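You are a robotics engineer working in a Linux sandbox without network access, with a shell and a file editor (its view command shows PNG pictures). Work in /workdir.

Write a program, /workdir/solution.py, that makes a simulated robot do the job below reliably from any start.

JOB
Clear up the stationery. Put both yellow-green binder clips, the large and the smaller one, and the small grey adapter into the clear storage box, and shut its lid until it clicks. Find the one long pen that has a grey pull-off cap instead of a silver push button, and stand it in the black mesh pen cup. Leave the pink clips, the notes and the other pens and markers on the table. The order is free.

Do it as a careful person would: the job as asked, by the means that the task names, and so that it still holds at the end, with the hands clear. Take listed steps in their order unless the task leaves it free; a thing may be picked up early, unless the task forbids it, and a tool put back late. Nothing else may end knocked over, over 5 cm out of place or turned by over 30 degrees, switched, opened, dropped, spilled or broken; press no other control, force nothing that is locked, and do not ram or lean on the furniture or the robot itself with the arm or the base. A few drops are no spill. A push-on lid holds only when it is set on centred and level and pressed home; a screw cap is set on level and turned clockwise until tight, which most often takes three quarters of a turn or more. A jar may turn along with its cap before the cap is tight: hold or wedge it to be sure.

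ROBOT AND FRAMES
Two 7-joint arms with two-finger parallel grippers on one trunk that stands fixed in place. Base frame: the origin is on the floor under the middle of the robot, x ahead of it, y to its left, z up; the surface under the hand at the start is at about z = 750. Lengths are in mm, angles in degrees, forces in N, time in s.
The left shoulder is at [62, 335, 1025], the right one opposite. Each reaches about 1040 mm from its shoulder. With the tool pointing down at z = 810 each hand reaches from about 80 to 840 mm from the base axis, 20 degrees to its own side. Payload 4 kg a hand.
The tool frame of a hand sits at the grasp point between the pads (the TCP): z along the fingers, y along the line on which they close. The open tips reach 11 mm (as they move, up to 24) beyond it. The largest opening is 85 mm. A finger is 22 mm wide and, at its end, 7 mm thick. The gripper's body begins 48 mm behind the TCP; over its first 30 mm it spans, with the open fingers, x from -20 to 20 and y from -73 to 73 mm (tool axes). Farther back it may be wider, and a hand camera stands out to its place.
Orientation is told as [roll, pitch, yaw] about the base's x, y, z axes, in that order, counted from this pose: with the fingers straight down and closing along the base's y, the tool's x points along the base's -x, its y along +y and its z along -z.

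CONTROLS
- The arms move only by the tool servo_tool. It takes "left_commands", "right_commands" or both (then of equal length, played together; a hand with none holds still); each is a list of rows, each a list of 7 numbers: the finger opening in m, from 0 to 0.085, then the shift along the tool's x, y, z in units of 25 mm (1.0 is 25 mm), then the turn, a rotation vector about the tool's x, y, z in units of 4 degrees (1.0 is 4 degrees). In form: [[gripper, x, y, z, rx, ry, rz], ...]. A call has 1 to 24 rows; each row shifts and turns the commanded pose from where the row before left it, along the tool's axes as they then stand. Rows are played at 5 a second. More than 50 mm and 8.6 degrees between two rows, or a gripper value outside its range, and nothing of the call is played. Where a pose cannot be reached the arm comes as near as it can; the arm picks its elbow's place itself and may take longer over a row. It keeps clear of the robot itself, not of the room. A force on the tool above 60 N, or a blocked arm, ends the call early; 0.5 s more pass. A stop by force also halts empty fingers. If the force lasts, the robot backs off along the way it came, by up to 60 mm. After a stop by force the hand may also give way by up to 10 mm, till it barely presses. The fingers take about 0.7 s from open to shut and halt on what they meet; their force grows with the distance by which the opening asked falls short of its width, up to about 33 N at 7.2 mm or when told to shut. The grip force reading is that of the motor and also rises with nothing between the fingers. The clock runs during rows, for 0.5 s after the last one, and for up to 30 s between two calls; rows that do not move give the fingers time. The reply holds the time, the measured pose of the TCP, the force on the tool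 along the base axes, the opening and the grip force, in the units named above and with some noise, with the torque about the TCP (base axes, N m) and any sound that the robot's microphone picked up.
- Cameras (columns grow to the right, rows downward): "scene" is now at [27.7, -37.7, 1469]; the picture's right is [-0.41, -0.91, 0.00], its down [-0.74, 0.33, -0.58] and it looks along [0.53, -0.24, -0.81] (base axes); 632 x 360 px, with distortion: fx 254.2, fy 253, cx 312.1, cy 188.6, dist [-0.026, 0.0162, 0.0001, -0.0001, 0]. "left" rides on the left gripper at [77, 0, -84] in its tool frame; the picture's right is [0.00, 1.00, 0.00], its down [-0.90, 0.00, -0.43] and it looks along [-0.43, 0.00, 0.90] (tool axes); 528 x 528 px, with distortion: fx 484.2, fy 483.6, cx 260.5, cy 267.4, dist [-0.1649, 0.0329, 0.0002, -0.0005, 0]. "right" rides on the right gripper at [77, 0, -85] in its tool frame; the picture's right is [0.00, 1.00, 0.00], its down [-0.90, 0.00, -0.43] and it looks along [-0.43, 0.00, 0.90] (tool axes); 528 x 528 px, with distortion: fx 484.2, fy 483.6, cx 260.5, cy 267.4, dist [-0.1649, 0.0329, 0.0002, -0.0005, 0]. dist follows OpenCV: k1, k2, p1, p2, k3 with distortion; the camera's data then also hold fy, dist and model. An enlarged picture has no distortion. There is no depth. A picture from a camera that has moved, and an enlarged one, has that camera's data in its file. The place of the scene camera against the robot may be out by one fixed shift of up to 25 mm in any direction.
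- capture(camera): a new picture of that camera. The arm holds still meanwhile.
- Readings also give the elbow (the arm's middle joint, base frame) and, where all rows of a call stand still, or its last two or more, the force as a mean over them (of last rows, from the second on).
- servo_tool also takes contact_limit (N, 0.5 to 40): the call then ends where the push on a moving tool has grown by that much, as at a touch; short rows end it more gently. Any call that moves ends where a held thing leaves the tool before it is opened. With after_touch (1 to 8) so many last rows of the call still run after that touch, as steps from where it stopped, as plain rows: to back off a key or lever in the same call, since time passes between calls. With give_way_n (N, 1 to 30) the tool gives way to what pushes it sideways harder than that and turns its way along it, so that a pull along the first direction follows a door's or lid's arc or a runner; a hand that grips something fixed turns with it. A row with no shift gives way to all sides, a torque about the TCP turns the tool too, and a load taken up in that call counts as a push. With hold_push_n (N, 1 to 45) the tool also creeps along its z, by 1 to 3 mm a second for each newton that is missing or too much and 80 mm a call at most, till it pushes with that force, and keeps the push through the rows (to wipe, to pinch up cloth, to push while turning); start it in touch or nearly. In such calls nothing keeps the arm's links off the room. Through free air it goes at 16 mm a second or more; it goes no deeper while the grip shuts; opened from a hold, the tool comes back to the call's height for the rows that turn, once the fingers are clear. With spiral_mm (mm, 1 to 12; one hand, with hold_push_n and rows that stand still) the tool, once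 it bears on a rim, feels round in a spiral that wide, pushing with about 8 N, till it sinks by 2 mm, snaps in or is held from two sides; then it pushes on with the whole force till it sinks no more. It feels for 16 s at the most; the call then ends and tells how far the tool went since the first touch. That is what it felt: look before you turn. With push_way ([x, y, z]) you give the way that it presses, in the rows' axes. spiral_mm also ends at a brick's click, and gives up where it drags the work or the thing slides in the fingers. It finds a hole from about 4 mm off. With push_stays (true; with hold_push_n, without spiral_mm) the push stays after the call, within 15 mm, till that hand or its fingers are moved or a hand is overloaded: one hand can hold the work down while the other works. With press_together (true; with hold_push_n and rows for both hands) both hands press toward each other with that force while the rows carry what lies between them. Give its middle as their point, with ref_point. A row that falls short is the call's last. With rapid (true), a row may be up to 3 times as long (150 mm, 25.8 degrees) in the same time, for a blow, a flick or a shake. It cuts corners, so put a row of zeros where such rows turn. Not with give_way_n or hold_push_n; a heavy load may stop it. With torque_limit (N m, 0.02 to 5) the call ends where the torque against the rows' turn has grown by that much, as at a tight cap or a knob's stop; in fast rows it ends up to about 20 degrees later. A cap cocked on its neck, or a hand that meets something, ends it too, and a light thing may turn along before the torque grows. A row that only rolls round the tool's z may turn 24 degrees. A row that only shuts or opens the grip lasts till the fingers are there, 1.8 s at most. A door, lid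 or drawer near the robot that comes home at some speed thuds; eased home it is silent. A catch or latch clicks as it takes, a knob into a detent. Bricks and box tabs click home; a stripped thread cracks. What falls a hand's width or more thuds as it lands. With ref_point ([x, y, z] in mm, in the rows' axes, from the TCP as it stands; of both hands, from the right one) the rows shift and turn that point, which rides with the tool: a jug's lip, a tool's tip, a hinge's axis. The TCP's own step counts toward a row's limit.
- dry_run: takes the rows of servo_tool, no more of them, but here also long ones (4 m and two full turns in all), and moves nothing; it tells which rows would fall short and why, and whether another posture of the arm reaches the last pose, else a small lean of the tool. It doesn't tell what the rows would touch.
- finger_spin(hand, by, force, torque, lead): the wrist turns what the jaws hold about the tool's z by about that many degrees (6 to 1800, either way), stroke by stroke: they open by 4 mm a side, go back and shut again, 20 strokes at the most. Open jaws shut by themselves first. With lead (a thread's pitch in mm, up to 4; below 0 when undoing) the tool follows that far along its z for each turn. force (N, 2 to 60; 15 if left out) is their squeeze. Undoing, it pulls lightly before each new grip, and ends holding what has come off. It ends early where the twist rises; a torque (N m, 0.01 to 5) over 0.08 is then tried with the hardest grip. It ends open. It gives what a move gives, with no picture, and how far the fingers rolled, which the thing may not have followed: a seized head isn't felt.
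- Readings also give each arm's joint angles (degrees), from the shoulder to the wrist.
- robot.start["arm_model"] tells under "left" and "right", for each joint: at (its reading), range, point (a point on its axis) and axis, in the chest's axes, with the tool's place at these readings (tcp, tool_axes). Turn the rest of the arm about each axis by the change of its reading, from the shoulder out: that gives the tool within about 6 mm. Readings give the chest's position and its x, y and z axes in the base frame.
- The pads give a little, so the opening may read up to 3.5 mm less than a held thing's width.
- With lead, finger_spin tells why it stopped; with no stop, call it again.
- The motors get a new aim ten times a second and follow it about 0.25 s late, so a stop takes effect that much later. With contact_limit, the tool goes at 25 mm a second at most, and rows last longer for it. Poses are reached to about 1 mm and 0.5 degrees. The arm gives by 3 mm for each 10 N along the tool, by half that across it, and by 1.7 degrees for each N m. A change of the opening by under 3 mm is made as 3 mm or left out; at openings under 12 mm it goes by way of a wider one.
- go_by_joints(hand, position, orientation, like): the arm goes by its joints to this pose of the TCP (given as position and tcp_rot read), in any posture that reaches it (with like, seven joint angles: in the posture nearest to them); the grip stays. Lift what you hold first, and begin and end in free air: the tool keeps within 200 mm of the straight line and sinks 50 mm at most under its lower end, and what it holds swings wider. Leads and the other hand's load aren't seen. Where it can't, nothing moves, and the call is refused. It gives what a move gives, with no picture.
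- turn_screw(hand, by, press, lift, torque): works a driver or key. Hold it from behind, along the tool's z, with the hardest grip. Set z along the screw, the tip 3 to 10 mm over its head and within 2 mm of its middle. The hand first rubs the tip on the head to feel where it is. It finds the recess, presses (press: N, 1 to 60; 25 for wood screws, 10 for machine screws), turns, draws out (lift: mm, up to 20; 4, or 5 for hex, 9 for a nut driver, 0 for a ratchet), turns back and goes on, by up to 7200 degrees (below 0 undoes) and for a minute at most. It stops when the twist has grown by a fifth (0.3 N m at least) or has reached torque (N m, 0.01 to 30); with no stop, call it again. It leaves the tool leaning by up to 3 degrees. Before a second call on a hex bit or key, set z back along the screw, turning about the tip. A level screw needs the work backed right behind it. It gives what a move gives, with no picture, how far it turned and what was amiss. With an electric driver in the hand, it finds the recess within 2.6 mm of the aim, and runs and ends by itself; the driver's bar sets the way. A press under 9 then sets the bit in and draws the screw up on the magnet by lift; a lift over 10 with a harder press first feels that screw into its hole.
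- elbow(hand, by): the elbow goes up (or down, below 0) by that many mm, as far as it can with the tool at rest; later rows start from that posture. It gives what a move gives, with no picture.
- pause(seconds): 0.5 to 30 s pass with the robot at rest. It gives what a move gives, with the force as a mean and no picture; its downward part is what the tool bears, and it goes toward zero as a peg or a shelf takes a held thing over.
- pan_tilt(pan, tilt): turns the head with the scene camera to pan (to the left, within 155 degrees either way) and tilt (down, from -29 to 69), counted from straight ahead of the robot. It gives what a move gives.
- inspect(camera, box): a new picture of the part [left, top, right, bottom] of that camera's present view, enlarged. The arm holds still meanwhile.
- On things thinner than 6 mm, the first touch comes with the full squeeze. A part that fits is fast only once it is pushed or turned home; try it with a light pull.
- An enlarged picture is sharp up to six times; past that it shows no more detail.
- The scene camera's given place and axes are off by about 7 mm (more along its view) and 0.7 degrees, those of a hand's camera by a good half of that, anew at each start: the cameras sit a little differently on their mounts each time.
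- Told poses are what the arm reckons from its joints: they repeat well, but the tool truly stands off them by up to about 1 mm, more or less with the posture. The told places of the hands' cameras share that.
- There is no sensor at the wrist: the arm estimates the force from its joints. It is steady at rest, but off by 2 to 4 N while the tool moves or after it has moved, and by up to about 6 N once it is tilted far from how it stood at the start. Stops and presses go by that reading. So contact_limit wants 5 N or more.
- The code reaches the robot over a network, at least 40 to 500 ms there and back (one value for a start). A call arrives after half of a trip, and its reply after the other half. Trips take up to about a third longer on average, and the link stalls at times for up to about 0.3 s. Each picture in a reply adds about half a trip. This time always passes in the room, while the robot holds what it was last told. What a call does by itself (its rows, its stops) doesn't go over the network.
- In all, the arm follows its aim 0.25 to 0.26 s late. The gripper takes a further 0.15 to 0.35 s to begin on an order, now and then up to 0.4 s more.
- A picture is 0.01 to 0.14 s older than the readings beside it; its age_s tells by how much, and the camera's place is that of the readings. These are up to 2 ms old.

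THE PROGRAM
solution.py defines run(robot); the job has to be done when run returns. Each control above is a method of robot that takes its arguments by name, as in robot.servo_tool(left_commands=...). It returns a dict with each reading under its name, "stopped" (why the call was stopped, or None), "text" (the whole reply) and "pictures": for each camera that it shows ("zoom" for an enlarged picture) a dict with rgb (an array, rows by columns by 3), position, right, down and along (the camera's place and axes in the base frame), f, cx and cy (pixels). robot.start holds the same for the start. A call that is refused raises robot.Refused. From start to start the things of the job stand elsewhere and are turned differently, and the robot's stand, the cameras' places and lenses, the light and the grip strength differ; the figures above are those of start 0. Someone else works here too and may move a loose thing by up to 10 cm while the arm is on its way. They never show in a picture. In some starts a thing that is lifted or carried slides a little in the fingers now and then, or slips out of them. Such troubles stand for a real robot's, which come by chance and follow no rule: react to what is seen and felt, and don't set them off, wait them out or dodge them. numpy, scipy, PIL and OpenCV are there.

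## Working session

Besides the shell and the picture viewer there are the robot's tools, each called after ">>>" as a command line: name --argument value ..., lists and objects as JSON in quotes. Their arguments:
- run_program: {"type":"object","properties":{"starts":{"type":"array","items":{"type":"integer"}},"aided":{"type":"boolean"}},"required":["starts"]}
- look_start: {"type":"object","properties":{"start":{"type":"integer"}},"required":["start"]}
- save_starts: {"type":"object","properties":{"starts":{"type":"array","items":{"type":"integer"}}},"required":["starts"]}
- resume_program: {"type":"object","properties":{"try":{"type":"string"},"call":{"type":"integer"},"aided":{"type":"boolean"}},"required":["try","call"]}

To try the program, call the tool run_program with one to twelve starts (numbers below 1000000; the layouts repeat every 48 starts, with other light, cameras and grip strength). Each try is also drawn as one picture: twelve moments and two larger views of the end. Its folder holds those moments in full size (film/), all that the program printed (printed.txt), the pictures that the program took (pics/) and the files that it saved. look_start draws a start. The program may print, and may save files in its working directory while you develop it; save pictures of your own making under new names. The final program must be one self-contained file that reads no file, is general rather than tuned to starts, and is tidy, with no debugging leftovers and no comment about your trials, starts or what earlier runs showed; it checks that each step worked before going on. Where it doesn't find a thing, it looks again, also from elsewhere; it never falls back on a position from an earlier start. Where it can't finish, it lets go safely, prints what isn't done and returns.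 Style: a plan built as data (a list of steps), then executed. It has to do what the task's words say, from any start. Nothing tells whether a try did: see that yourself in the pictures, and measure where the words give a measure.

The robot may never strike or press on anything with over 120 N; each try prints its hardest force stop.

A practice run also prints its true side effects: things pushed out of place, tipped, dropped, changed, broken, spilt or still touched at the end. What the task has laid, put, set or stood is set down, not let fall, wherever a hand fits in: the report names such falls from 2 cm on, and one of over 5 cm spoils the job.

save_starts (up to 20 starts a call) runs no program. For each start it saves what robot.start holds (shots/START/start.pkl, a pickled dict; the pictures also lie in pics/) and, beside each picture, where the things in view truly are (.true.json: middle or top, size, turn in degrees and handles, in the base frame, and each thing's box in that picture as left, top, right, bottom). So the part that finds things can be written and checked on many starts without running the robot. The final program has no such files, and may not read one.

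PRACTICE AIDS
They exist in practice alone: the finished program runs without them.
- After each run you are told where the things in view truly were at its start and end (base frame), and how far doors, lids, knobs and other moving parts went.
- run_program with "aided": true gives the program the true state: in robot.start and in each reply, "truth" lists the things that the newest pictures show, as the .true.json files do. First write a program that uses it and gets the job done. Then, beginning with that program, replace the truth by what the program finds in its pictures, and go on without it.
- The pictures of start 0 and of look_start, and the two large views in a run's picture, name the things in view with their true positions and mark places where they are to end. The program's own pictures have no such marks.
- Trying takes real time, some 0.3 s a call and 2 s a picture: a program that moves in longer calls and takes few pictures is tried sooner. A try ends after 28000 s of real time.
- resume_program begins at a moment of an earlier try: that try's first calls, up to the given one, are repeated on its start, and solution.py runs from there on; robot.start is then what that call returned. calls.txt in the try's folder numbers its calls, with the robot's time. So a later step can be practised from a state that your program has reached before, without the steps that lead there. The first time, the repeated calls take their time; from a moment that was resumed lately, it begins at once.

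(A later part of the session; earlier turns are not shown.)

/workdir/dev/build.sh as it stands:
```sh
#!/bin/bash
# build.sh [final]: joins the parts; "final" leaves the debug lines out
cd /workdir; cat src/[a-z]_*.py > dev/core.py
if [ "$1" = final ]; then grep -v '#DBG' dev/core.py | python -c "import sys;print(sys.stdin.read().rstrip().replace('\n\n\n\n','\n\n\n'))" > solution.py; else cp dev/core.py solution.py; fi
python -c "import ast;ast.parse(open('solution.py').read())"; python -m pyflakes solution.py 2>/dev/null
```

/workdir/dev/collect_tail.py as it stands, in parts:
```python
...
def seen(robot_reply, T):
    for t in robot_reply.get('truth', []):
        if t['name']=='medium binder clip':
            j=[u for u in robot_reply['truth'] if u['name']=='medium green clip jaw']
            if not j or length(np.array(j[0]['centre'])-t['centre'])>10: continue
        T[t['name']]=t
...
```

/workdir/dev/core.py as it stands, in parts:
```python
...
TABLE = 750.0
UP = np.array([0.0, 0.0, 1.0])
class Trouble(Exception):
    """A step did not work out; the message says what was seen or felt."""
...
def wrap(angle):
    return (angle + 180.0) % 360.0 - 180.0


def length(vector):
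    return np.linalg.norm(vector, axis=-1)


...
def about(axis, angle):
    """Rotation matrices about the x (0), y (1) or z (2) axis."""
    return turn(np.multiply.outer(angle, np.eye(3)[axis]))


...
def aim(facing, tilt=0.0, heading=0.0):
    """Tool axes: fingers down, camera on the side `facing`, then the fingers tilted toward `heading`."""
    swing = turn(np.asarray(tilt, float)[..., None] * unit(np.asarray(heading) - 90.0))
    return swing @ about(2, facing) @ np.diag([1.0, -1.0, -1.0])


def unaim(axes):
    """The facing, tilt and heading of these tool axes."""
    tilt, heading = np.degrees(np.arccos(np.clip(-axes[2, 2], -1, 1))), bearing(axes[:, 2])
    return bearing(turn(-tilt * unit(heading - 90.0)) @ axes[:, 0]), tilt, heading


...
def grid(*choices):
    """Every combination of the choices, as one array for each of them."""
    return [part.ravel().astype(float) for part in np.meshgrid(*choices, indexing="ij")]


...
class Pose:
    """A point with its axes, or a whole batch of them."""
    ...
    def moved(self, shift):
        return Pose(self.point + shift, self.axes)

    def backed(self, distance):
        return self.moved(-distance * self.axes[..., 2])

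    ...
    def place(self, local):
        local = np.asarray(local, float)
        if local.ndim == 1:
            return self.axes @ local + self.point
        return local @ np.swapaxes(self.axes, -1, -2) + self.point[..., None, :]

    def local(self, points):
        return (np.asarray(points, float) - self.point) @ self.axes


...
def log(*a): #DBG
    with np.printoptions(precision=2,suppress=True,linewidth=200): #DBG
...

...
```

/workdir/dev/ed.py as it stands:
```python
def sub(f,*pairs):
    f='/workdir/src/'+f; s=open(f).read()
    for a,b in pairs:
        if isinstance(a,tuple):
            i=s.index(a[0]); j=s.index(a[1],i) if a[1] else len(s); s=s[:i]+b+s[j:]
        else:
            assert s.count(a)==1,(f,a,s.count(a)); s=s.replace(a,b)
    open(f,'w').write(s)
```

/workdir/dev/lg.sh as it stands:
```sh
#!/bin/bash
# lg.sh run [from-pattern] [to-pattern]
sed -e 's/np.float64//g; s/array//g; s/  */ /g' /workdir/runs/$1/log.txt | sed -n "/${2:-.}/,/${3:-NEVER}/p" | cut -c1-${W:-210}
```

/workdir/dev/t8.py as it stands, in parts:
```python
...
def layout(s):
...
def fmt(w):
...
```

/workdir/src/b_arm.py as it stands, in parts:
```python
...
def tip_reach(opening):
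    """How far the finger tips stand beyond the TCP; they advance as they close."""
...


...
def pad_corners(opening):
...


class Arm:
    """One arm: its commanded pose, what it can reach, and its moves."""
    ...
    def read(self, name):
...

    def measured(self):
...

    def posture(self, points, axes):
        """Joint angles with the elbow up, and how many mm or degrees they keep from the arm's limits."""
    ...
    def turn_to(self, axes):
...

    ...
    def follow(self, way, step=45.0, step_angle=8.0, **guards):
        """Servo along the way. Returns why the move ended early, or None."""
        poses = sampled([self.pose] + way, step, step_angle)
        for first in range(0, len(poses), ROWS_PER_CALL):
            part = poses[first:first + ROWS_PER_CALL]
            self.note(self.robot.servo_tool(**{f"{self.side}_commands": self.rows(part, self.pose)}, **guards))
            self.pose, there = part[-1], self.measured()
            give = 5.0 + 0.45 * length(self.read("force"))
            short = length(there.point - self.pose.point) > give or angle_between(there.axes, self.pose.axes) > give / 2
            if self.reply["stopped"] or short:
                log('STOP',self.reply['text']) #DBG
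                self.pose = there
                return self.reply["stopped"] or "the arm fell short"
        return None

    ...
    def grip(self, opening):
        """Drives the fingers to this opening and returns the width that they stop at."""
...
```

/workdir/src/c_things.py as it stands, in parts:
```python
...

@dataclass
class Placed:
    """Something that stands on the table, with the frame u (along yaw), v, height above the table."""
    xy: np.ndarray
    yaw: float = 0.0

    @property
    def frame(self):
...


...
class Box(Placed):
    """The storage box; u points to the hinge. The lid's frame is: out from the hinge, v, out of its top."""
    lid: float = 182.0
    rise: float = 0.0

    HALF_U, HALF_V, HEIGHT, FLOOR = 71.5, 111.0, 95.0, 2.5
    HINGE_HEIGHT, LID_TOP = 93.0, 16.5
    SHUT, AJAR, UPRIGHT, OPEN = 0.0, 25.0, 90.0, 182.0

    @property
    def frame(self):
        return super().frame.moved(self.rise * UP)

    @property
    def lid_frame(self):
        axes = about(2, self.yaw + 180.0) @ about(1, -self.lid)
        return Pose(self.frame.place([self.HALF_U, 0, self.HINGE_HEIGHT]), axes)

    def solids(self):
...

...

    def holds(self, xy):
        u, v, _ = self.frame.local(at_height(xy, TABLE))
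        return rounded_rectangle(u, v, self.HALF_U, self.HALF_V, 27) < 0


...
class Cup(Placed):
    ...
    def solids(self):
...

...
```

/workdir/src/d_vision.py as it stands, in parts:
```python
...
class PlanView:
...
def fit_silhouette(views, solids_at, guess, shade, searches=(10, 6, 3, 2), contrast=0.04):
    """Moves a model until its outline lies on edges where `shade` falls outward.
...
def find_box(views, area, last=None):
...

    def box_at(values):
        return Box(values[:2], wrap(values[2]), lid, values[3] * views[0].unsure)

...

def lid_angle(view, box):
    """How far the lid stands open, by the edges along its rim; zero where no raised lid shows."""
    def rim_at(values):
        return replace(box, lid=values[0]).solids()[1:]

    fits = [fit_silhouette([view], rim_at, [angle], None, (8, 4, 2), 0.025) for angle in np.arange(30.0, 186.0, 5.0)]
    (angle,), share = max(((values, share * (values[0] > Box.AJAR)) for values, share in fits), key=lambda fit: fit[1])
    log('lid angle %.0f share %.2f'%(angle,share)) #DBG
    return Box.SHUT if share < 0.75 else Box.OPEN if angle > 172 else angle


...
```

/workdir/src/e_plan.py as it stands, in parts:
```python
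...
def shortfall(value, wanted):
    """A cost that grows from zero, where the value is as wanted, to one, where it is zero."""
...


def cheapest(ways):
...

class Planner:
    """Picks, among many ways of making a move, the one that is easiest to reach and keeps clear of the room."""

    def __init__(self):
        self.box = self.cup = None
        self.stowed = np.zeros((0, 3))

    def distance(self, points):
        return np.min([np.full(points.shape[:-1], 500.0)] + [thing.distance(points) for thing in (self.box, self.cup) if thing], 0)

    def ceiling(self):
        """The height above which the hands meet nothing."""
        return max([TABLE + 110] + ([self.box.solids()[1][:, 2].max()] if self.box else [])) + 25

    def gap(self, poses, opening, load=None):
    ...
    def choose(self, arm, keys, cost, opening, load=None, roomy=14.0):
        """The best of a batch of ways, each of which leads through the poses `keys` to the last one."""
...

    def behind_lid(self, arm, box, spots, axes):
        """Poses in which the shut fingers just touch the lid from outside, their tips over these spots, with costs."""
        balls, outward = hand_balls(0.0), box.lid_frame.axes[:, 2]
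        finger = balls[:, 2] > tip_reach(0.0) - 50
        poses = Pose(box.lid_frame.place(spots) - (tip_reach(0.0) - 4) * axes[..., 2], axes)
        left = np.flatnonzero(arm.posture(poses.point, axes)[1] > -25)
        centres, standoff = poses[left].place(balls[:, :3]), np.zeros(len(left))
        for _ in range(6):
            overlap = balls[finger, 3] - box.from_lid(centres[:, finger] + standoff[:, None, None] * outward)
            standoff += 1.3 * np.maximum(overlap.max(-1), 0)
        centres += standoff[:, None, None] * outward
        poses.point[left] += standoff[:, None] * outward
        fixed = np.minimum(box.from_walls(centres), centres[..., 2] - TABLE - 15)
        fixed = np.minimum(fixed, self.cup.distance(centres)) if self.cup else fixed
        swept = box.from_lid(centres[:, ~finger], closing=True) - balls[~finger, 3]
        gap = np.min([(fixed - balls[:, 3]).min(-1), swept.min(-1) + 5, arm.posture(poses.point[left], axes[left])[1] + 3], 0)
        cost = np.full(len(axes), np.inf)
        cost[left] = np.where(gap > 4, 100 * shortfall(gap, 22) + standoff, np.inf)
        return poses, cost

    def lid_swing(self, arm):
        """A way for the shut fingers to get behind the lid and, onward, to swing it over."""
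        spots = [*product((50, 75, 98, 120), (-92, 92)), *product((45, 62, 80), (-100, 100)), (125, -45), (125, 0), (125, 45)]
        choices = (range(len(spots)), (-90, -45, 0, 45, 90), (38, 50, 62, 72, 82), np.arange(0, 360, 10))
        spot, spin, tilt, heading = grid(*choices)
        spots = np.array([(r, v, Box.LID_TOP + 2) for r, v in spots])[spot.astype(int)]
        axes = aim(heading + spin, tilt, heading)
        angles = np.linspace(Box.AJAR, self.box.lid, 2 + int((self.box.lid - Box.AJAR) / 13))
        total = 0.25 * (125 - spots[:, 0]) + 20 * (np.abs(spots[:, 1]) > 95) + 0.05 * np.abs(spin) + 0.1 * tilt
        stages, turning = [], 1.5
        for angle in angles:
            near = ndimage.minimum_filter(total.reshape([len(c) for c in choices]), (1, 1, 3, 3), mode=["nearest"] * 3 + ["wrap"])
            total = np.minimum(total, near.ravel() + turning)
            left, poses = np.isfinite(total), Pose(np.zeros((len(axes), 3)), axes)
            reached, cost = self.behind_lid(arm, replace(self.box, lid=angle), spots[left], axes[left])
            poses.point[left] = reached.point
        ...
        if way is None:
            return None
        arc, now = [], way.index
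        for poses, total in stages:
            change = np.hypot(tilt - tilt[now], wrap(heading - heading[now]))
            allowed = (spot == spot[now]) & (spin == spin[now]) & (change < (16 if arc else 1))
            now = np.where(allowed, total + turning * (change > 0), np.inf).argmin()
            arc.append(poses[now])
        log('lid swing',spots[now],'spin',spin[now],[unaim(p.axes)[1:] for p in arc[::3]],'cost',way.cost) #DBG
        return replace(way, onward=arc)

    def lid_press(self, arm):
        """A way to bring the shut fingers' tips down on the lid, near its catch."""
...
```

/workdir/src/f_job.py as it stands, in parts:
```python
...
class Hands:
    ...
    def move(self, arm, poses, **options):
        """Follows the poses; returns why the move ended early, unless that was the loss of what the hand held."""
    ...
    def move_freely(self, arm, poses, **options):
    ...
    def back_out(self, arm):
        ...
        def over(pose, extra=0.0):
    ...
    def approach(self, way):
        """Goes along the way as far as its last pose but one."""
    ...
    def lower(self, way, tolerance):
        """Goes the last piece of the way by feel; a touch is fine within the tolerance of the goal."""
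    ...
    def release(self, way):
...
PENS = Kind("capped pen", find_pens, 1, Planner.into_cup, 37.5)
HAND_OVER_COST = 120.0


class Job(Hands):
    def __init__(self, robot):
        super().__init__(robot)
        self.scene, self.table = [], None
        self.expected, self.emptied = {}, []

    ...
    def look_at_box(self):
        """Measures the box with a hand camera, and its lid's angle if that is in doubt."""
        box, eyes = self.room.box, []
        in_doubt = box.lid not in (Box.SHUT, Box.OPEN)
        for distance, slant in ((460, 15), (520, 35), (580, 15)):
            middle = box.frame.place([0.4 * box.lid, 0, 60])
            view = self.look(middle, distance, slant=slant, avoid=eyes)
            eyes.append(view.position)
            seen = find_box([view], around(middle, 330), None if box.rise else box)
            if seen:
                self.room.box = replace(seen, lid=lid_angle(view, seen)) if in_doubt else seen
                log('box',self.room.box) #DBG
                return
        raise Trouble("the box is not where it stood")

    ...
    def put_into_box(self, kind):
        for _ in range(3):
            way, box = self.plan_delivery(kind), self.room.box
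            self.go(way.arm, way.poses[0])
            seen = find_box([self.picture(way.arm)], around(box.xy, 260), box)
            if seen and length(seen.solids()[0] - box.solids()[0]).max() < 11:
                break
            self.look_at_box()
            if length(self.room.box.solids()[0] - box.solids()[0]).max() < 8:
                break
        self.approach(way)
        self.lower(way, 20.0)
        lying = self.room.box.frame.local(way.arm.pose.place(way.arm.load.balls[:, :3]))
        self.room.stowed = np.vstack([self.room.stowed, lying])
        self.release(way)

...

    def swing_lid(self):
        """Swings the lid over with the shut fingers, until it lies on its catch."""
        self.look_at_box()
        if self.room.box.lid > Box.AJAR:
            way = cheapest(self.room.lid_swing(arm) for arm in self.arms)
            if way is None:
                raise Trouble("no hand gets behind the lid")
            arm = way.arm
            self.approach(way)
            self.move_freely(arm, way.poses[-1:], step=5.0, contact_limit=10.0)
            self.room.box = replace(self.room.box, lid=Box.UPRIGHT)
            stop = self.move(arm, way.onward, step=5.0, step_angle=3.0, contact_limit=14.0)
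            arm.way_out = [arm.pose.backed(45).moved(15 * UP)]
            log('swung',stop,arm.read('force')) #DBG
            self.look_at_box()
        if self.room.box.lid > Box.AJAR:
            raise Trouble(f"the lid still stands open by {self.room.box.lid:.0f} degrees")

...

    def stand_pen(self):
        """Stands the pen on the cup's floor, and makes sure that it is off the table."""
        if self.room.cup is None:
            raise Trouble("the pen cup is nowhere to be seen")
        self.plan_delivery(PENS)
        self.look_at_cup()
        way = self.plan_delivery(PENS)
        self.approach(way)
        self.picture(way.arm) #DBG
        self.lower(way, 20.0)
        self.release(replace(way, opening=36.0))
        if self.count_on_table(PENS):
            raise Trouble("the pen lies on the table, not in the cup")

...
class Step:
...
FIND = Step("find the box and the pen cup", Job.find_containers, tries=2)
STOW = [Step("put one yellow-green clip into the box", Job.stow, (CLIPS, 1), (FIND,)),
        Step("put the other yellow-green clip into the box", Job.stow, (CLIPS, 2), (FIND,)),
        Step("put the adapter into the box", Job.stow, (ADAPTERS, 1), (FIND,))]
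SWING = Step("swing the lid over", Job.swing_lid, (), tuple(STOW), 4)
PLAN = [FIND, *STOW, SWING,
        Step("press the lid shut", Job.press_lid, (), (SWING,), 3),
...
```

```bash
cd /workdir/dev && cat > e1.py <<'E'
from ed import sub
sub('b_arm.py',("log('STOP',self.reply['text']) #DBG","log('STOP',self.side,self.reply['stopped'],there.point-self.pose.point,self.read('force'),self.read('width')) #DBG"))
sub('d_vision.py',
(("    def box_at(values):","def lid_angle"),'''    def box_at(values, lid):
        return Box(values[:2], wrap(values[2]), lid, values[3] * views[0].unsure)

    fits = []
    for rise, lid in product((-16, 0, 16) if views[0].unsure else (0,), (lid,) if lid in Box.AT_REST else (lid, *Box.AT_REST)):
        parts = 2 if lid in Box.AT_REST else 1
        values, share = fit_silhouette(views, lambda values: box_at(values, lid).solids()[:parts],
                                       [*max(matches)[1:], rise], (0, 0, 1), (8, 5, 3, 2))
        fits.append((share, box_at(values, lid)))
    share, box = max(fits, key=lambda fit: fit[0])
    log('box match %.2f shares'%(max(matches)[0]),np.round([f[0] for f in fits],2),box.xy,box.yaw,box.lid,box.rise) #DBG
    return box if share > 0.45 and max(matches)[0] > 0.5 else None


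'''))
sub('c_things.py',("    SHUT, AJAR, UPRIGHT, OPEN = 0.0, 25.0, 90.0, 182.0\n","    SHUT, AJAR, UPRIGHT, OPEN = 0.0, 25.0, 92.0, 182.0\n    AT_REST = (SHUT, OPEN)\n"),
("    def holds(self, xy):",'''    def apart_from(self, other):
        """How far the rim lies from that of the other box, where it lies farthest."""
        return length(self.solids()[0] - other.solids()[0]).max()

    def holds(self, xy):'''))
sub('e_plan.py',
('''class Planner:
    """Picks, among many ways of making a move, the one that is easiest to reach and keeps clear of the room."""

    def __init__(self):
        self.box = self.cup = None
        self.stowed = np.zeros((0, 3))
''','''@dataclass
class Planner:
    """Picks, among many ways of making a move, the one that is easiest to reach and keeps clear of the room."""
    box: Box = None
    cup: Cup = None
    stowed: np.ndarray = field(default_factory=lambda: np.zeros((0, 3)))
'''),
('''    def behind_lid(self, arm, box, spots, axes):''','''    def box_slide(self, arm, goal):
        """A way to get the fingers round an end wall of the open box and, onward, to slide the box to the goal."""
        side, u, flip, pitch = grid((-1, 1), (-25, -10, 5, 20), (0, 180), np.arange(-67.5, 68, 7.5))
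        axes = aim(self.box.yaw + flip) @ about(1, pitch)
        tips = self.box.frame.place(np.stack([u, side * (Box.HALF_V - 3), 0 * u + Box.HEIGHT - 14], -1))
        poses = Pose(tips - tip_reach(5.0) * axes[..., 2], axes)
        ends = Pose(goal.frame.place(self.box.frame.local(poses.point)), about(2, goal.yaw - self.box.yaw) @ axes)
        slack = arm.posture(ends.point, ends.axes)[1]
        cost = 0.4 * np.abs(pitch) + 0.2 * np.abs(u) + 0.05 * arm.turn_to(axes) + np.where(slack > 0, 40 * shortfall(slack, 25), np.inf)
        way = self.choose(arm, [poses.backed(110), poses.backed(45), poses], cost, 36.0)
        return replace(way, onward=[ends[way.index]]) if way else None

    def behind_lid(self, arm, box, spots, axes):'''),
('''    def lid_swing(self, arm):
        """A way for the shut fingers to get behind the lid and, onward, to swing it over."""''','''    def lid_swing(self, arm, until):
        """A way for the shut fingers to get behind the lid and, onward, to swing it to the angle `until`."""'''),
("np.linspace(Box.AJAR, self.box.lid, 2 + int((self.box.lid - Box.AJAR) / 13))","np.linspace(until, self.box.lid, 2 + int((self.box.lid - until) / 13))"),
("[unaim(p.axes)[1:] for p in arc[::3]]","np.round([unaim(p.axes)[1:] for p in arc[::3]]).tolist()"),
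)
sub('f_job.py',
("HAND_OVER_COST = 120.0\n","HAND_OVER_COST, EASY_SWING_COST = 120.0, 45.0\n"),
("        self.scene, self.table = [], None\n","        self.scene, self.table, self.box_home = [], None, None\n"),
("in_doubt = box.lid not in (Box.SHUT, Box.OPEN)","in_doubt = box.lid not in Box.AT_REST"),
("if seen and length(seen.solids()[0] - box.solids()[0]).max() < 11:","if seen and seen.apart_from(box) < 11:"),
("if length(self.room.box.solids()[0] - box.solids()[0]).max() < 8:","if self.room.box.apart_from(box) < 8:"),
(("    def swing_lid(self):","    def stand_pen"),'''    def slide_box(self, goal):
        """Slides the open box to the goal by one of its walls."""
        way = cheapest(self.room.box_slide(arm, goal) for arm in self.arms)
        if way is None:
            raise Trouble("no hand gets hold of the box")
        arm = way.arm
        self.approach(way)
        self.lower(way, 4.0)
        width = arm.grip(0.0)
        log('wall grip',width,arm.read('force')) #DBG
        if 1.0 < width < 12.0:
            self.move(arm, way.onward, step=6.0, step_angle=2.0, contact_limit=12.0)
            arm.way_out = [arm.pose.backed(45), arm.pose.backed(110)]
            self.room.box = goal
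        self.release(way)
        self.look_at_box()
        if self.room.box.apart_from(goal) > 20:
            raise Trouble("the box did not follow the hand")

    def plan_swing(self, box, until):
        return cheapest(replace(self.room, box=box).lid_swing(arm, until) for arm in self.arms)

    def swing(self, until):
        """Swings the lid toward shut with the shut fingers, as far as this angle."""
        way = self.plan_swing(self.room.box, until)
        if way is None:
            raise Trouble("no hand gets behind the lid")
        arm, outward = way.arm, replace(self.room.box, lid=until).lid_frame.axes[:, 2]
        self.approach(way)
        self.move_freely(arm, way.poses[-1:], step=5.0, contact_limit=10.0)
        self.room.box = replace(self.room.box, lid=Box.UPRIGHT)
        stop = self.move(arm, way.onward, step=5.0, step_angle=3.0, contact_limit=14.0)
        arm.way_out = [arm.pose.moved(12 * outward + 2 * UP), arm.pose.backed(70).moved(12 * outward + 15 * UP)]
        log('swung',stop,arm.read('force')) #DBG
        self.look_at_box()
        if self.room.box.lid > until + 30:
            raise Trouble(f"the lid still stands open by {self.room.box.lid:.0f} degrees")

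    def turn_box_handy(self):
        """Turns the box a little where its lid lies too far off for a hand to get well behind it."""
        self.look_at_box()
        box = self.box_home = self.room.box if self.box_home is None else replace(self.box_home, lid=self.room.box.lid)
        for spin in (0, 20, -20, 30, -30, 42, -42):
            turned = replace(box, yaw=box.yaw + spin)
            way = self.plan_swing(turned, Box.AJAR)
            if way and way.cost < EASY_SWING_COST - 8 * bool(spin):
                if turned.apart_from(self.room.box) > 20:
                    self.slide_box(turned)
                return
        raise Trouble("no hand gets behind the lid")

    def swing_lid(self):
        """Swings the lid onto its catch; a box that is out of its place goes back there while the lid stands upright."""
        while self.room.box.lid > Box.AJAR:
            if self.room.box.apart_from(self.box_home) < 30:
                self.swing(Box.AJAR)
            elif self.room.box.lid > Box.UPRIGHT + 30:
                self.swing(Box.UPRIGHT)
            else:
                self.slide_box(replace(self.box_home, lid=self.room.box.lid))

    def press_lid(self):
        """Presses the lid near its catch, harder and harder, until it clicks home."""
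        self.swing_lid()
        way = cheapest(self.room.lid_press(arm) for arm in self.arms)
        if way is None:
            raise Trouble("no hand reaches the lid's catch")
        arm, way.arm.heard = way.arm, []
        self.approach(way)
        self.move(arm, [way.poses[-1].moved(-24 * UP)], step=4.0, contact_limit=10.0)
        for _ in range(18):
            push = arm.read("force")[2]
            height = arm.measured().place(pad_corners(0.0))[:, 2].min() - TABLE - Box.HINGE_HEIGHT - Box.LID_TOP
            clicked = any("click" in sound for sound in arm.heard)
            log('press',arm.read('force'),height,clicked) #DBG
            if (clicked and push > 14) or length(arm.read("force")) > 50 or height < -7 or self.move(arm, [arm.pose.moved(-2.5 * UP)]):
                break
        self.back_out(arm)
        if not (clicked or (push > 14 and height < 2)):
            self.room.box = replace(self.room.box, lid=Box.UPRIGHT)
            self.look_at_box()
            raise Trouble(f"no click at {push:.0f} N, with the lid {height:.0f} mm above its seat")

'''),
('''SWING = Step("swing the lid over", Job.swing_lid, (), tuple(STOW), 4)
PLAN = [FIND, *STOW, SWING,''','''TURN = Step("bring the lid within reach", Job.turn_box_handy, (), tuple(STOW), 3)
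SWING = Step("swing the lid over", Job.swing_lid, (), (TURN,), 4)
PLAN = [FIND, *STOW, TURN, SWING,'''),
)
E
python e1.py && ./build.sh
```

```text
(no output)
```

```bash
cd /workdir/dev && cat > e1.py <<'E'
from ed import sub
sub('f_job.py',("        while self.room.box.lid > Box.AJAR:\n            if self.room.box.apart_from","        for _ in range(5):\n            if self.room.box.lid <= Box.AJAR:\n                return\n            if self.room.box.apart_from"),
("""                self.slide_box(replace(self.box_home, lid=self.room.box.lid))
""","""                self.slide_box(replace(self.box_home, lid=self.room.box.lid))
        raise Trouble("the lid does not come down")
"""))
E
python e1.py && ./build.sh && cat > t13.py <<'E'
from t8 import *
R,T=layout(22); arms=[Arm(R,'left'),Arm(R,'right')]
for x,y in ((829,-188),(880,-290),(880,-60),(760,-180)):
  for yaw,g,lid in ((0,30,182),(0,42,182),(-10,-40,182),(42,0,92),(-40,-10,92)):
    P=Planner(Box(np.array([x,y],float),yaw,lid))
    print(x,y,yaw,g,lid,*[fmt(P.box_slide(a,replace(P.box,yaw=g))) for a in arms])
E
python t13.py
```

```text
python3.13: can't open file '/workdir/dev/t13.py': [Errno 2] No such file or directory
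```

```bash
cd /workdir/dev && cat build.sh | tail -1; ./build.sh; echo rc $?; cat > t13.py <<'E'
from t8 import *
R,T=layout(22); arms=[Arm(R,'left'),Arm(R,'right')]
for x,y in ((829,-188),(880,-290),(880,-60),(760,-180)):
  for yaw,g,lid in ((0,30,182),(0,42,182),(-10,-40,182),(42,0,92),(-40,-10,92)):
    P=Planner(Box(np.array([x,y],float),yaw,lid))
    print(x,y,yaw,g,lid,*[fmt(P.box_slide(a,replace(P.box,yaw=g))) for a in arms])
E
python t13.py
```

```text
python -c "import ast;ast.parse(open('solution.py').read())"; python -m pyflakes solution.py 2>/dev/null
rc 1
829 -188 0 30 182    -       18/38 
829 -188 0 42 182    -       16/30 
829 -188 -10 -40 182   25/52    16/15 
829 -188 42 0 92    -       17/30 
829 -188 -40 -10 92   26/53    15/15 
880 -290 0 30 182    -       20/23 
880 -290 0 42 182    -       20/23 
880 -290 -10 -40 182    -       19/23 
880 -290 42 0 92    -       18/23 
880 -290 -40 -10 92    -       17/23 
880 -60 0 30 182   21/45    20/38 
880 -60 0 42 182    -       21/45 
880 -60 -10 -40 182   25/52    15/30 
880 -60 42 0 92    -       22/45 
880 -60 -40 -10 92   26/53    15/30 
760 -180 0 30 182   18/38    16/15 
760 -180 0 42 182    -       13/23 
760 -180 -10 -40 182   21/45    13/ 8 
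760 -180 42 0 92    -       14/23 
760 -180 -40 -10 92   22/45    15/15 
```

```bash
cd /workdir/dev && sed -i 's/; python -m pyflakes solution.py 2>\/dev\/null//' build.sh && ./build.sh; echo $?
```

```text
0
```

>>> run_program --starts '[22,25,1,16]' --aided true

```text
start 22: the program ran to its end; ended at 413 s after 207 calls; force stops 0; side effects: none; picture: runs/011_start22/film.png
truly, at the start (base frame, mm): large binder clip middle [732.0, 21.0, 754.0], turned -138.0 degrees; storage box middle [829.0, -188.0, 798.0], turned 4.0 degrees; medium binder clip middle [365.0, 76.0, 753.0], turned 37.0 degrees; adapter middle [358.0, -75.0, 756.0], turned 135.0 degrees; storage box lid middle [974.0, -178.0, 827.0], turned to 182.3 degrees (shut 0.0, open 182.0); capped pen middle [470.0, -235.0, 755.0], turned 0.0 degrees; pen cup middle [551.0, 299.0, 799.0], turned 2.0 degrees; medium green clip jaw middle [365.0, 77.0, 756.0], turned to -0.0 degrees (shut 0.0, open 36.0); upper medium green clip handle middle [383.0, 90.0, 754.0], turned to -0.0 degrees (shut 0.0, open 163.0); lower medium green clip handle middle [383.0, 90.0, 751.0], turned to -0.0 degrees (shut 0.0, open 163.0)
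truly, at the end (base frame, mm): storage box middle [825.0, -192.0, 798.0], turned 5.0 degrees; storage box lid middle [823.0, -192.0, 855.0], turned to -0.0 degrees (shut 0.0, open 182.0); capped pen middle [550.0, 302.0, 819.0], turned -25.0 degrees; pen cup middle [551.0, 299.0, 799.0], turned 2.0 degrees; pen cap middle [551.0, 302.0, 875.0], turned -25.0 degrees; phone middle [640.0, -432.0, 754.0], turned 84.0 degrees
truly, parts that move: storage box lid turns from 0 (shut) to 182 (open) degrees: 182.3 at the start, -0 to 182.3 on the way, -0 at the end; medium green clip jaw turns from 0 (shut) to 36 (open) degrees: -0 at the start, -0 to -0 on the way, -0 at the end; upper medium green clip handle turns from 0 (shut) to 163 (open) degrees: -0 at the start, -0 to -0 on the way, -0 at the end; lower medium green clip handle turns from 0 (shut) to 163 (open) degrees: -0 at the start, -0 to -0 on the way, -0 at the end; upper large green clip handle turns from 0 (shut) to 162 (open) degrees: -0 at the start, -0 to -0 on the way, -0 at the end; large green clip jaw turns from 0 (shut) to 36 (open) degrees: -0 at the start, -0 to -0 on the way, -0 at the end; lower large green clip handle turns from 0 (shut) to 162 (open) degrees: -0 at the start, -0 to -0 on the way, -0 at the end; black pen button slides from 0 (shut) to 7 (open) mm: -0 at the start, -0 to -0 on the way, -0 at the end
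press the lid shut: the right arm stopped on its way (the arm fell short)
press the lid shut: the right arm stopped on its way (the arm fell short)
press the lid shut: the right arm stopped on its way (the arm fell short)
Not done: press the lid shut

start 25: the program ran to its end; ended at 280 s after 164 calls; force stops 0; side effects: none; picture: runs/011_start25/film.png
truly, at the start (base frame, mm): large binder clip middle [471.0, 221.0, 754.0], turned -18.0 degrees; storage box middle [881.0, -104.0, 798.0], turned -142.0 degrees; medium binder clip middle [428.0, 87.0, 753.0], turned 158.0 degrees; adapter middle [473.0, -166.0, 756.0], turned 25.0 degrees; storage box lid middle [766.0, -192.0, 827.0], turned to 182.3 degrees (shut 0.0, open 182.0); capped pen middle [520.0, -185.0, 755.0], turned 0.0 degrees; pen cup middle [571.0, 226.0, 799.0], turned -8.0 degrees; large green clip jaw middle [472.0, 220.0, 758.0], turned to -0.0 degrees (shut 0.0, open 36.0); medium green clip jaw middle [427.0, 87.0, 756.0], turned to -0.0 degrees (shut 0.0, open 36.0); upper medium green clip handle middle [407.0, 96.0, 754.0], turned to -0.0 degrees (shut 0.0, open 163.0); upper large green clip handle middle [500.0, 212.0, 754.0], turned to -0.0 degrees (shut 0.0, open 162.0); lower medium green clip handle middle [407.0, 96.0, 751.0], turned to -0.0 degrees (shut 0.0, open 163.0); lower large green clip handle middle [500.0, 212.0, 752.0], turned to -0.0 degrees (shut 0.0, open 162.0); black pen button middle [672.0, 128.0, 756.0], slid to -0.0 (shut 0.0, open 7.0)
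truly, at the end (base frame, mm): large binder clip middle [940.0, -97.0, 757.0], turned -90.0 degrees; storage box middle [883.0, -102.0, 798.0], turned -142.0 degrees; medium binder clip middle [908.0, -54.0, 756.0], turned -93.0 degrees; adapter middle [920.0, -74.0, 760.0], turned -8.0 degrees; storage box lid middle [885.0, -101.0, 855.0], turned to -0.0 degrees (shut 0.0, open 182.0); capped pen middle [570.0, 221.0, 819.0], turned -122.0 degrees; pen cup middle [571.0, 226.0, 799.0], turned -8.0 degrees; pen cap middle [569.0, 220.0, 875.0], turned -122.0 degrees
truly, parts that move: storage box lid turns from 0 (shut) to 182 (open) degrees: 182.3 at the start, -0 to 182.3 on the way, -0 at the end; large green clip jaw turns from 0 (shut) to 36 (open) degrees: -0 at the start, -0 to -0 on the way, -0 at the end; medium green clip jaw turns from 0 (shut) to 36 (open) degrees: -0 at the start, -0 to -0 on the way, -0 at the end; upper medium green clip handle turns from 0 (shut) to 163 (open) degrees: -0 at the start, -0 to -0 on the way, -0 at the end; upper large green clip handle turns from 0 (shut) to 162 (open) degrees: -0 at the start, -0 to -0 on the way, -0 at the end; lower medium green clip handle turns from 0 (shut) to 163 (open) degrees: -0 at the start, -0 to -0 on the way, -0 at the end; lower large green clip handle turns from 0 (shut) to 162 (open) degrees: -0 at the start, -0 to -0 on the way, -0 at the end; black pen button slides from 0 (shut) to 7 (open) mm: -0 at the start, -0 to -0 on the way, -0 at the end
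press the lid shut: the right arm stopped on its way (the arm fell short)
press the lid shut: the right arm stopped on its way (the arm fell short)
press the lid shut: no click at 3 N, with the lid -1 mm above its seat
Not done: press the lid shut

start 1: the program ran to its end; ended at 307 s after 163 calls; force stops 0; side effects: none; picture: runs/011_start1/film.png
truly, at the start (base frame, mm): large binder clip middle [400.0, 200.0, 754.0], turned -53.0 degrees; storage box middle [637.0, -93.0, 798.0], turned 114.0 degrees; medium binder clip middle [404.0, -237.0, 753.0], turned -78.0 degrees; adapter middle [331.0, -32.0, 756.0], turned 22.0 degrees; storage box lid middle [577.0, 39.0, 827.0], turned to 182.3 degrees (shut 0.0, open 182.0); capped pen middle [470.0, -235.0, 755.0], turned 0.0 degrees; pen cup middle [388.0, 101.0, 799.0], turned 84.0 degrees; medium green clip jaw middle [404.0, -238.0, 756.0], turned to -0.0 degrees (shut 0.0, open 36.0); pen cap middle [471.0, -179.0, 755.0], turned 0.0 degrees; upper medium green clip handle middle [409.0, -260.0, 754.0], turned to -0.0 degrees (shut 0.0, open 163.0); lower medium green clip handle middle [409.0, -260.0, 751.0], turned to -0.0 degrees (shut 0.0, open 163.0); large green clip jaw middle [401.0, 199.0, 758.0], turned to -0.0 degrees (shut 0.0, open 36.0); upper large green clip handle middle [418.0, 175.0, 754.0], turned to -0.0 degrees (shut 0.0, open 162.0)
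truly, at the end (base frame, mm): large binder clip middle [645.0, -50.0, 757.0], turned -64.0 degrees; storage box middle [637.0, -94.0, 798.0], turned 114.0 degrees; adapter middle [597.0, -76.0, 759.0], turned 115.0 degrees; storage box lid middle [638.0, -96.0, 855.0], turned to -0.0 degrees (shut 0.0, open 182.0); capped pen middle [382.0, 100.0, 819.0], turned -149.0 degrees; pen cup middle [388.0, 101.0, 799.0], turned 84.0 degrees; pen cap middle [381.0, 99.0, 875.0], turned -149.0 degrees; phone middle [640.0, -432.0, 754.0], turned 84.0 degrees
truly, parts that move: storage box lid turns from 0 (shut) to 182 (open) degrees: 182.3 at the start, -0 to 182.3 on the way, -0 at the end; medium green clip jaw turns from 0 (shut) to 36 (open) degrees: -0 at the start, -0 to -0 on the way, -0 at the end; upper medium green clip handle turns from 0 (shut) to 163 (open) degrees: -0 at the start, -0 to -0 on the way, -0 at the end; lower medium green clip handle turns from 0 (shut) to 163 (open) degrees: -0 at the start, -0 to -0 on the way, -0 at the end; large green clip jaw turns from 0 (shut) to 36 (open) degrees: -0 at the start, -0 to -0 on the way, -0 at the end; upper large green clip handle turns from 0 (shut) to 162 (open) degrees: -0 at the start, -0 to -0 on the way, -0 at the end; lower large green clip handle turns from 0 (shut) to 162 (open) degrees: -0 at the start, -0 to -0 on the way, -0 at the end; black pen button slides from 0 (shut) to 7 (open) mm: -0 at the start, -0 to -0 on the way, -0 at the end
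Done.

start 16: the program ran to its end; ended at 726 s after 480 calls; force stops 0; side effects: none; picture: runs/011_start16/film.png
truly, at the start (base frame, mm): storage box middle [593.0, -179.0, 798.0], turned 170.0 degrees; medium binder clip middle [335.0, -70.0, 753.0], turned -168.0 degrees; adapter middle [377.0, -351.0, 756.0], turned 112.0 degrees; storage box lid middle [450.0, -153.0, 827.0], turned to 182.3 degrees (shut 0.0, open 182.0); capped pen middle [420.0, -235.0, 755.0], turned 0.0 degrees; pen cup middle [400.0, 307.0, 799.0], turned -60.0 degrees; pen cap middle [421.0, -179.0, 755.0], turned 0.0 degrees; black pen button middle [572.0, 78.0, 756.0], slid to -0.0 (shut 0.0, open 7.0); memo note middle [607.0, 93.0, 750.0], its own corners [[588.0, 43.0, 750.0], [657.0, 74.0, 750.0], [627.0, 143.0, 750.0], [557.0, 113.0, 750.0]], 100% lying open; medium green clip jaw middle [334.0, -70.0, 756.0], turned to -0.0 degrees (shut 0.0, open 36.0); gel pen middle [638.0, 108.0, 755.0], turned 113.0 degrees; upper medium green clip handle middle [312.0, -75.0, 754.0], turned to -0.0 degrees (shut 0.0, open 163.0); lower medium green clip handle middle [312.0, -75.0, 751.0], turned to -0.0 degrees (shut 0.0, open 163.0); memo note middle [596.0, 195.0, 750.0], its own corners [[628.0, 152.0, 750.0], [639.0, 227.0, 750.0], [564.0, 239.0, 750.0], [553.0, 164.0, 750.0]], 100% lying open; large green clip jaw middle [293.0, 194.0, 758.0], turned to -0.0 degrees (shut 0.0, open 36.0); medium pink clip jaw middle [654.0, 135.0, 756.0], turned to -0.0 degrees (shut 0.0, open 36.0)
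truly, at the end (base frame, mm): storage box middle [593.0, -179.0, 798.0], turned 170.0 degrees; adapter middle [556.0, -199.0, 759.0], turned 170.0 degrees; storage box lid middle [450.0, -153.0, 827.0], turned to 182.3 degrees (shut 0.0, open 182.0); capped pen middle [420.0, -235.0, 755.0], turned 0.0 degrees; pen cup middle [400.0, 307.0, 799.0], turned -60.0 degrees; phone middle [590.0, -432.0, 754.0], turned 84.0 degrees; pen cap middle [421.0, -179.0, 755.0], turned 0.0 degrees; black pen refill middle [610.0, 281.0, 753.0], slid to -0.0 (shut 0.0, open 7.0)
truly, parts that move: storage box lid turns from 0 (shut) to 182 (open) degrees: 182.3 at the start, 182.3 to 182.3 on the way, 182.3 at the end; black pen button slides from 0 (shut) to 7 (open) mm: -0 at the start, -0 to -0 on the way, -0 at the end; medium green clip jaw turns from 0 (shut) to 36 (open) degrees: -0 at the start, -0 to -0 on the way, -0 at the end; upper medium green clip handle turns from 0 (shut) to 163 (open) degrees: -0 at the start, -0 to -0 on the way, -0 at the end; lower medium green clip handle turns from 0 (shut) to 163 (open) degrees: -0 at the start, -0 to -0 on the way, -0 at the end; large green clip jaw turns from 0 (shut) to 36 (open) degrees: -0 at the start, -0 to -0 on the way, -0 at the end; medium pink clip jaw turns from 0 (shut) to 36 (open) degrees: -0 at the start, -0 to -0 on the way, -0 at the end; black pen refill slides from 0 (shut) to 7 (open) mm: -0 at the start, -0 to -0 on the way, -0 at the end
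swing the lid over: the left arm found no way there
swing the lid over: the left arm found no way there
swing the lid over: the left arm found no way there
swing the lid over: the left arm found no way there
stand the capped pen in the cup: no capped pen is to be seen on the table
stand the capped pen in the cup: no capped pen is to be seen on the table
stand the capped pen in the cup: no capped pen is to be seen on the table
stand the capped pen in the cup: no capped pen is to be seen on the table
stand the capped pen in the cup: no capped pen is to be seen on the table
stand the capped pen in the cup: no capped pen is to be seen on the table
Not done: swing the lid over; press the lid shut; stand the capped pen in the cup
```

```bash
cd /workdir; W=170 dev/lg.sh 011_start22 "STEP bring" "STEP stand" | grep -v "^camera" | head -70; echo; W=170 dev/lg.sh 011_start25 "STEP press" "STEP stand" | head -40
```

```text
== STEP bring the lid within reach 158.2
box match 2.11 shares [0.95] [ 824.47 -190.87] 4.29 182.0 0.0
box Box(xy=([ 824.47, -190.87]), yaw=(4.290078873406543), lid=182.0, rise=(0.0))
lid swing [ 45. -100. 18.5] spin -45.0 [[72.0, -50.0], [82.0, -50.0], [82.0, -50.0], [72.0, -60.0], [72.0, -60.0]] cost 81.04
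lid swing [120. -92. 18.5] spin -45.0 [[62.0, -40.0], [72.0, -50.0], [72.0, -50.0], [62.0, -60.0], [50.0, -70.0]] cost 34.31
lid swing [ 45. -100. 18.5] spin -45.0 [[72.0, -30.0], [72.0, -30.0], [72.0, -30.0], [72.0, -30.0], [62.0, -40.0]] cost 125.87
approach right [ 828.22 -298.89 853.56] [ 4.29 22.5 4.29] cost 10.82 open 36.0 t 161.1
lowered None [ 0.78 0.99 -2.36] [-0.8, 0.3, -0.5] w 35.9
wall grip 2.9 [1.3, 0.2, -0.6]
 TRUTH large binder clip [ 859. -176. 757. -156. 4.]
 TRUTH storage box [ 827. -188. 798. 24. 0.]
 TRUTH medium binder clip [ 798. -174. 756. 23. 3.]
 TRUTH adapter [ 820. -224. 759. -156. 0.]
 TRUTH storage box lid [ 960. -128. 827. 182.3 0. ]
box match 2.14 shares [0.92] [ 823.08 -191.62] 24.39 182.0 0.0
box Box(xy=([ 823.08, -191.62]), yaw=(24.390533799986315), lid=182.0, rise=(0.0))
== STEP swing the lid over 188.0
lid swing [120. -92. 18.5] spin -45.0 [[62.0, -40.0], [82.0, -50.0], [72.0, -60.0]] cost 38.48
lid swing [ 45. -100. 18.5] spin -45.0 [[72.0, -30.0], [82.0, -30.0], [82.0, -30.0]] cost 129.46
approach left [943.82 -18.16 787.97] [-85. 62. -40.] cost 38.48 open 0.0 t 5.0
swung None [-1.5, -0.6, 1.8]
 TRUTH large binder clip [ 859. -180. 757. -157. 4.]
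 TRUTH storage box [ 827. -192. 798. 24. 0.]
 TRUTH medium binder clip [ 798. -177. 756. 23. 3.]
 TRUTH adapter [ 819. -228. 759. -157. 0.]
 TRUTH storage box lid [ 903. -159. 917. 88.7 0. ]
box match 1.60 shares [0.55 0.73 0.46] [ 826.82 -188.48] 23.82 0.0 0.0
lid angle 85 share 0.91
box Box(xy=([ 826.82, -188.48]), yaw=(23.82092770261147), lid=(85.313614775011), rise=(0.0))
approach right [ 754.55 -102.33 854.59] [23.82 15. 23.82] cost 12.95 open 36.0 t 193.4
lowered None [ 0.25 0.73 -0.99] [-1.0, 0.2, 0.8] w 35.9
wall grip 2.9 [-1.9, 0.5, 0.2]
 TRUTH large binder clip [ 856. -191. 757. -176. 4.]
 TRUTH storage box [ 823. -192. 798. 4. 0.]
 TRUTH medium binder clip [ 802. -169. 756. 3. 3.]
 TRUTH adapter [ 806. -225. 759. -176. 0.]
 TRUTH storage box lid [ 907. -185. 917. 89.6 0. ]
box match 1.60 shares [0.83 0.63 0.61] [ 819.09 -194.35] 4.49 85.31 0.0
lid angle 91 share 0.77
box Box(xy=([ 819.09, -194.35]), yaw=(4.493120908123387), lid=(91.47751416216593), rise=(0.0))
lid swing [120. -92. 18.5] spin -90.0 [[82.0, -50.0], [72.0, -60.0], [72.0, -60.0]] cost 35.85
lid swing [120. 92. 18.5] spin -45.0 [[50.0, 30.0], [38.0, 30.0], [38.0, 30.0]] cost 44.15
approach left [934.56 -76.63 964.19] [-140. 82. -50.] cost 35.85 open 0.0 t 235.5
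swung None [0.2, -0.7, 2.3]
 TRUTH storage box lid [ 822. -192. 859. 2.8 0. ]
box match 1.25 shares [0.5 0.61 0.38] [ 821.78 -190.44] 5.15 0.0 0.0
lid angle 36 share 0.08
box Box(xy=([ 821.78, -190.44]), yaw=(5.14978280228874), lid=0.0, rise=(0.0))
== STEP press the lid shut 306.5
approach right [ 766.29 -192.33 903.76] [50.5 15. 50.5] cost 15.89 open 0.0 t 269.7
HEARD click 323.1
STOP right stopped in row 21 (right hand): the force on the tool changed by as much as was asked; the commanded pose now lies on the row's line, as far along as the tool 
press [-0.9, 1.3, 1.9] -0.06 True
press [-1.6, 1.1, 4.5] -0.06 True
press [-2.0, 1.0, 7.0] -0.18 True
press [-2.2, 0.6, 8.7] -0.19 True
press [-2.2, 0.4, 11.8] -0.31 True
STOP right None [ 0.9 0.3 12.3] [-2.9, 0.3, 14.0] 0.0
STOP right None [ -0.49 -0.17 -12.16] [0.4, 0.3, -0.8] 0.0
TROUBLE press the lid shut the right arm stopped on its way (the arm fell short)
approach right [ 766.29 -192.33 903.76] [50.5 15. 50.5] cost 15.01 open 0.0 t 330.2
press [-1.9, 0.5, 7.3] -0.27 False
press [-3.1, 0.2, 10.3] -0.37 False
STOP right None [ 0.41 0.63 10.64] [-2.6, -0.4, 12.1] 0.0
STOP right None [ -0.69 -0.47 -10.26] [0.3, 0.9, -0.1] 0.0
TROUBLE press the lid shut the right arm stopped on its way (the arm fell short)
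approach right [ 766.29 -192.33 903.76] [50.5 15. 50.5] cost 15.01 open 0.0 t 342.1
press [-2.1, 0.0, 5.5] -0.2 False
press [-3.7, -0.2, 9.1] -0.3 False
STOP right None [ 0.71 -0.47 10.74] [-2.3, -0.4, 11.6] 0.0

== STEP press the lid shut 192.8
approach right [916.51 -69.79 902.42] [15.85 45. 15.85] cost 46.77 open 0.0 t 192.8
HEARD click 202.2
press [-1.5, -1.7, 4.2] -1.24 True
press [-2.7, -1.4, 6.1] -0.93 True
STOP right None [0.89 1.49 9.88] [-2.7, -1.8, 7.5] 0.0
STOP right None [ 0.89 -0.21 -10.72] [-1.6, -0.7, -1.0] 0.0
TROUBLE press the lid shut the right arm stopped on its way (the arm fell short)
approach right [916.51 -69.79 902.42] [15.85 45. 15.85] cost 45.03 open 0.0 t 205.6
press [-1.0, -0.6, 5.0] -1.08 False
press [-2.2, -1.2, 5.8] -1.18 False
STOP right None [ 0.09 -0.11 9.68] [-2.6, -1.6, 7.8] 0.0
STOP right None [ 0.09 -0.11 -8.32] [-0.6, -1.8, -2.1] 0.0
TROUBLE press the lid shut the right arm stopped on its way (the arm fell short)
approach right [916.51 -69.79 902.42] [15.85 45. 15.85] cost 45.03 open 0.0 t 215.8
press [-1.4, -2.1, 2.6] -1.1 False
STOP right None [0.69 0.49 7.38] [-1.2, -1.8, 3.7] 0.0
 TRUTH storage box lid [ 885. -101. 855. -0. 0.]
box match 1.21 shares [0.62 0.93 0.33] [ 882.48 -102.06] -142.8 0.0 0.0
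lid angle 56 share 0.51
box Box(xy=([ 882.48, -102.06]), yaw=(-142.79903471586917), lid=0.0, rise=(0.0))
TROUBLE press the lid shut no click at 3 N, with the lid -1 mm above its seat
== STEP stand the capped pen in the cup 227.8
```

```bash
cd /workdir && W=230 dev/lg.sh 011_start16 "STEP bring" | head -42
```

```text
== STEP bring the lid within reach 171.8
camera right [ 0.47 1.87 -6.02] 0.49
box match 2.13 shares [0.71] [ 595.34 -179.68] 169.68 182.0 0.0
box Box(xy=([ 595.34, -179.68]), yaw=(169.68077035969145), lid=182.0, rise=(0.0))
lid swing [120. -92. 18.5] spin 0.0 [[62.0, 10.0], [62.0, 10.0], [62.0, 10.0], [62.0, 10.0], [38.0, -10.0]] cost 19.76
lid swing [120. 92. 18.5] spin 0.0 [[50.0, -60.0], [62.0, -50.0], [62.0, -50.0], [62.0, -50.0], [38.0, -30.0]] cost 26.22
== STEP swing the lid over 175.5
lid swing [120. -92. 18.5] spin 0.0 [[62.0, 10.0], [62.0, 10.0], [62.0, 10.0], [62.0, 10.0], [38.0, -10.0]] cost 19.76
lid swing [120. 92. 18.5] spin 0.0 [[50.0, -60.0], [62.0, -50.0], [62.0, -50.0], [62.0, -50.0], [38.0, -30.0]] cost 26.22
approach left [ 374.92 -239.37 790.33] [10. 62. 10.] cost 19.76 open 0.0 t 5.1
cannot follow left [([ 380., 430., 1100.]), ([ 354.82, 258.44, 1051.21]), ([ 329.64, 86.88, 1002.43]), ([304.45, -84.68, 953.64]), ([ 279.27, -256.24, 904.86])]
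TROUBLE swing the lid over the left arm found no way there
lid swing [120. -92. 18.5] spin 0.0 [[62.0, 10.0], [62.0, 10.0], [62.0, 10.0], [62.0, 10.0], [38.0, -10.0]] cost 19.76
lid swing [120. 92. 18.5] spin 0.0 [[50.0, -60.0], [62.0, -50.0], [62.0, -50.0], [62.0, -50.0], [38.0, -30.0]] cost 26.22
approach left [ 374.92 -239.37 790.33] [10. 62. 10.] cost 19.76 open 0.0 t 197.5
cannot follow left [([ 380., 430., 1100.]), ([ 354.82, 258.44, 1051.21]), ([ 329.64, 86.88, 1002.43]), ([304.45, -84.68, 953.64]), ([ 279.27, -256.24, 904.86])]
TROUBLE swing the lid over the left arm found no way there
lid swing [120. -92. 18.5] spin 0.0 [[62.0, 10.0], [62.0, 10.0], [62.0, 10.0], [62.0, 10.0], [38.0, -10.0]] cost 19.76
lid swing [120. 92. 18.5] spin 0.0 [[50.0, -60.0], [62.0, -50.0], [62.0, -50.0], [62.0, -50.0], [38.0, -30.0]] cost 26.22
approach left [ 374.92 -239.37 790.33] [10. 62. 10.] cost 19.76 open 0.0 t 206.8
cannot follow left [([ 380., 430., 1100.]), ([ 354.82, 258.44, 1051.21]), ([ 329.64, 86.88, 1002.43]), ([304.45, -84.68, 953.64]), ([ 279.27, -256.24, 904.86])]
TROUBLE swing the lid over the left arm found no way there
lid swing [120. -92. 18.5] spin 0.0 [[62.0, 10.0], [62.0, 10.0], [62.0, 10.0], [62.0, 10.0], [38.0, -10.0]] cost 19.76
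lid swing [120. 92. 18.5] spin 0.0 [[50.0, -60.0], [62.0, -50.0], [62.0, -50.0], [62.0, -50.0], [38.0, -30.0]] cost 26.22
approach left [ 374.92 -239.37 790.33] [10. 62. 10.] cost 19.76 open 0.0 t 216.1
cannot follow left [([ 380., 430., 1100.]), ([ 354.82, 258.44, 1051.21]), ([ 329.64, 86.88, 1002.43]), ([304.45, -84.68, 953.64]), ([ 279.27, -256.24, 904.86])]
TROUBLE swing the lid over the left arm found no way there
== STEP press the lid shut 225.8
== STEP stand the capped pen in the cup 225.8
see capped pen []
see capped pen []
see capped pen []
see capped pen []
see capped pen []
see capped pen []
see capped pen []
see capped pen []
see capped pen []
see capped pen []
see capped pen []
see capped pen []
see capped pen []
```

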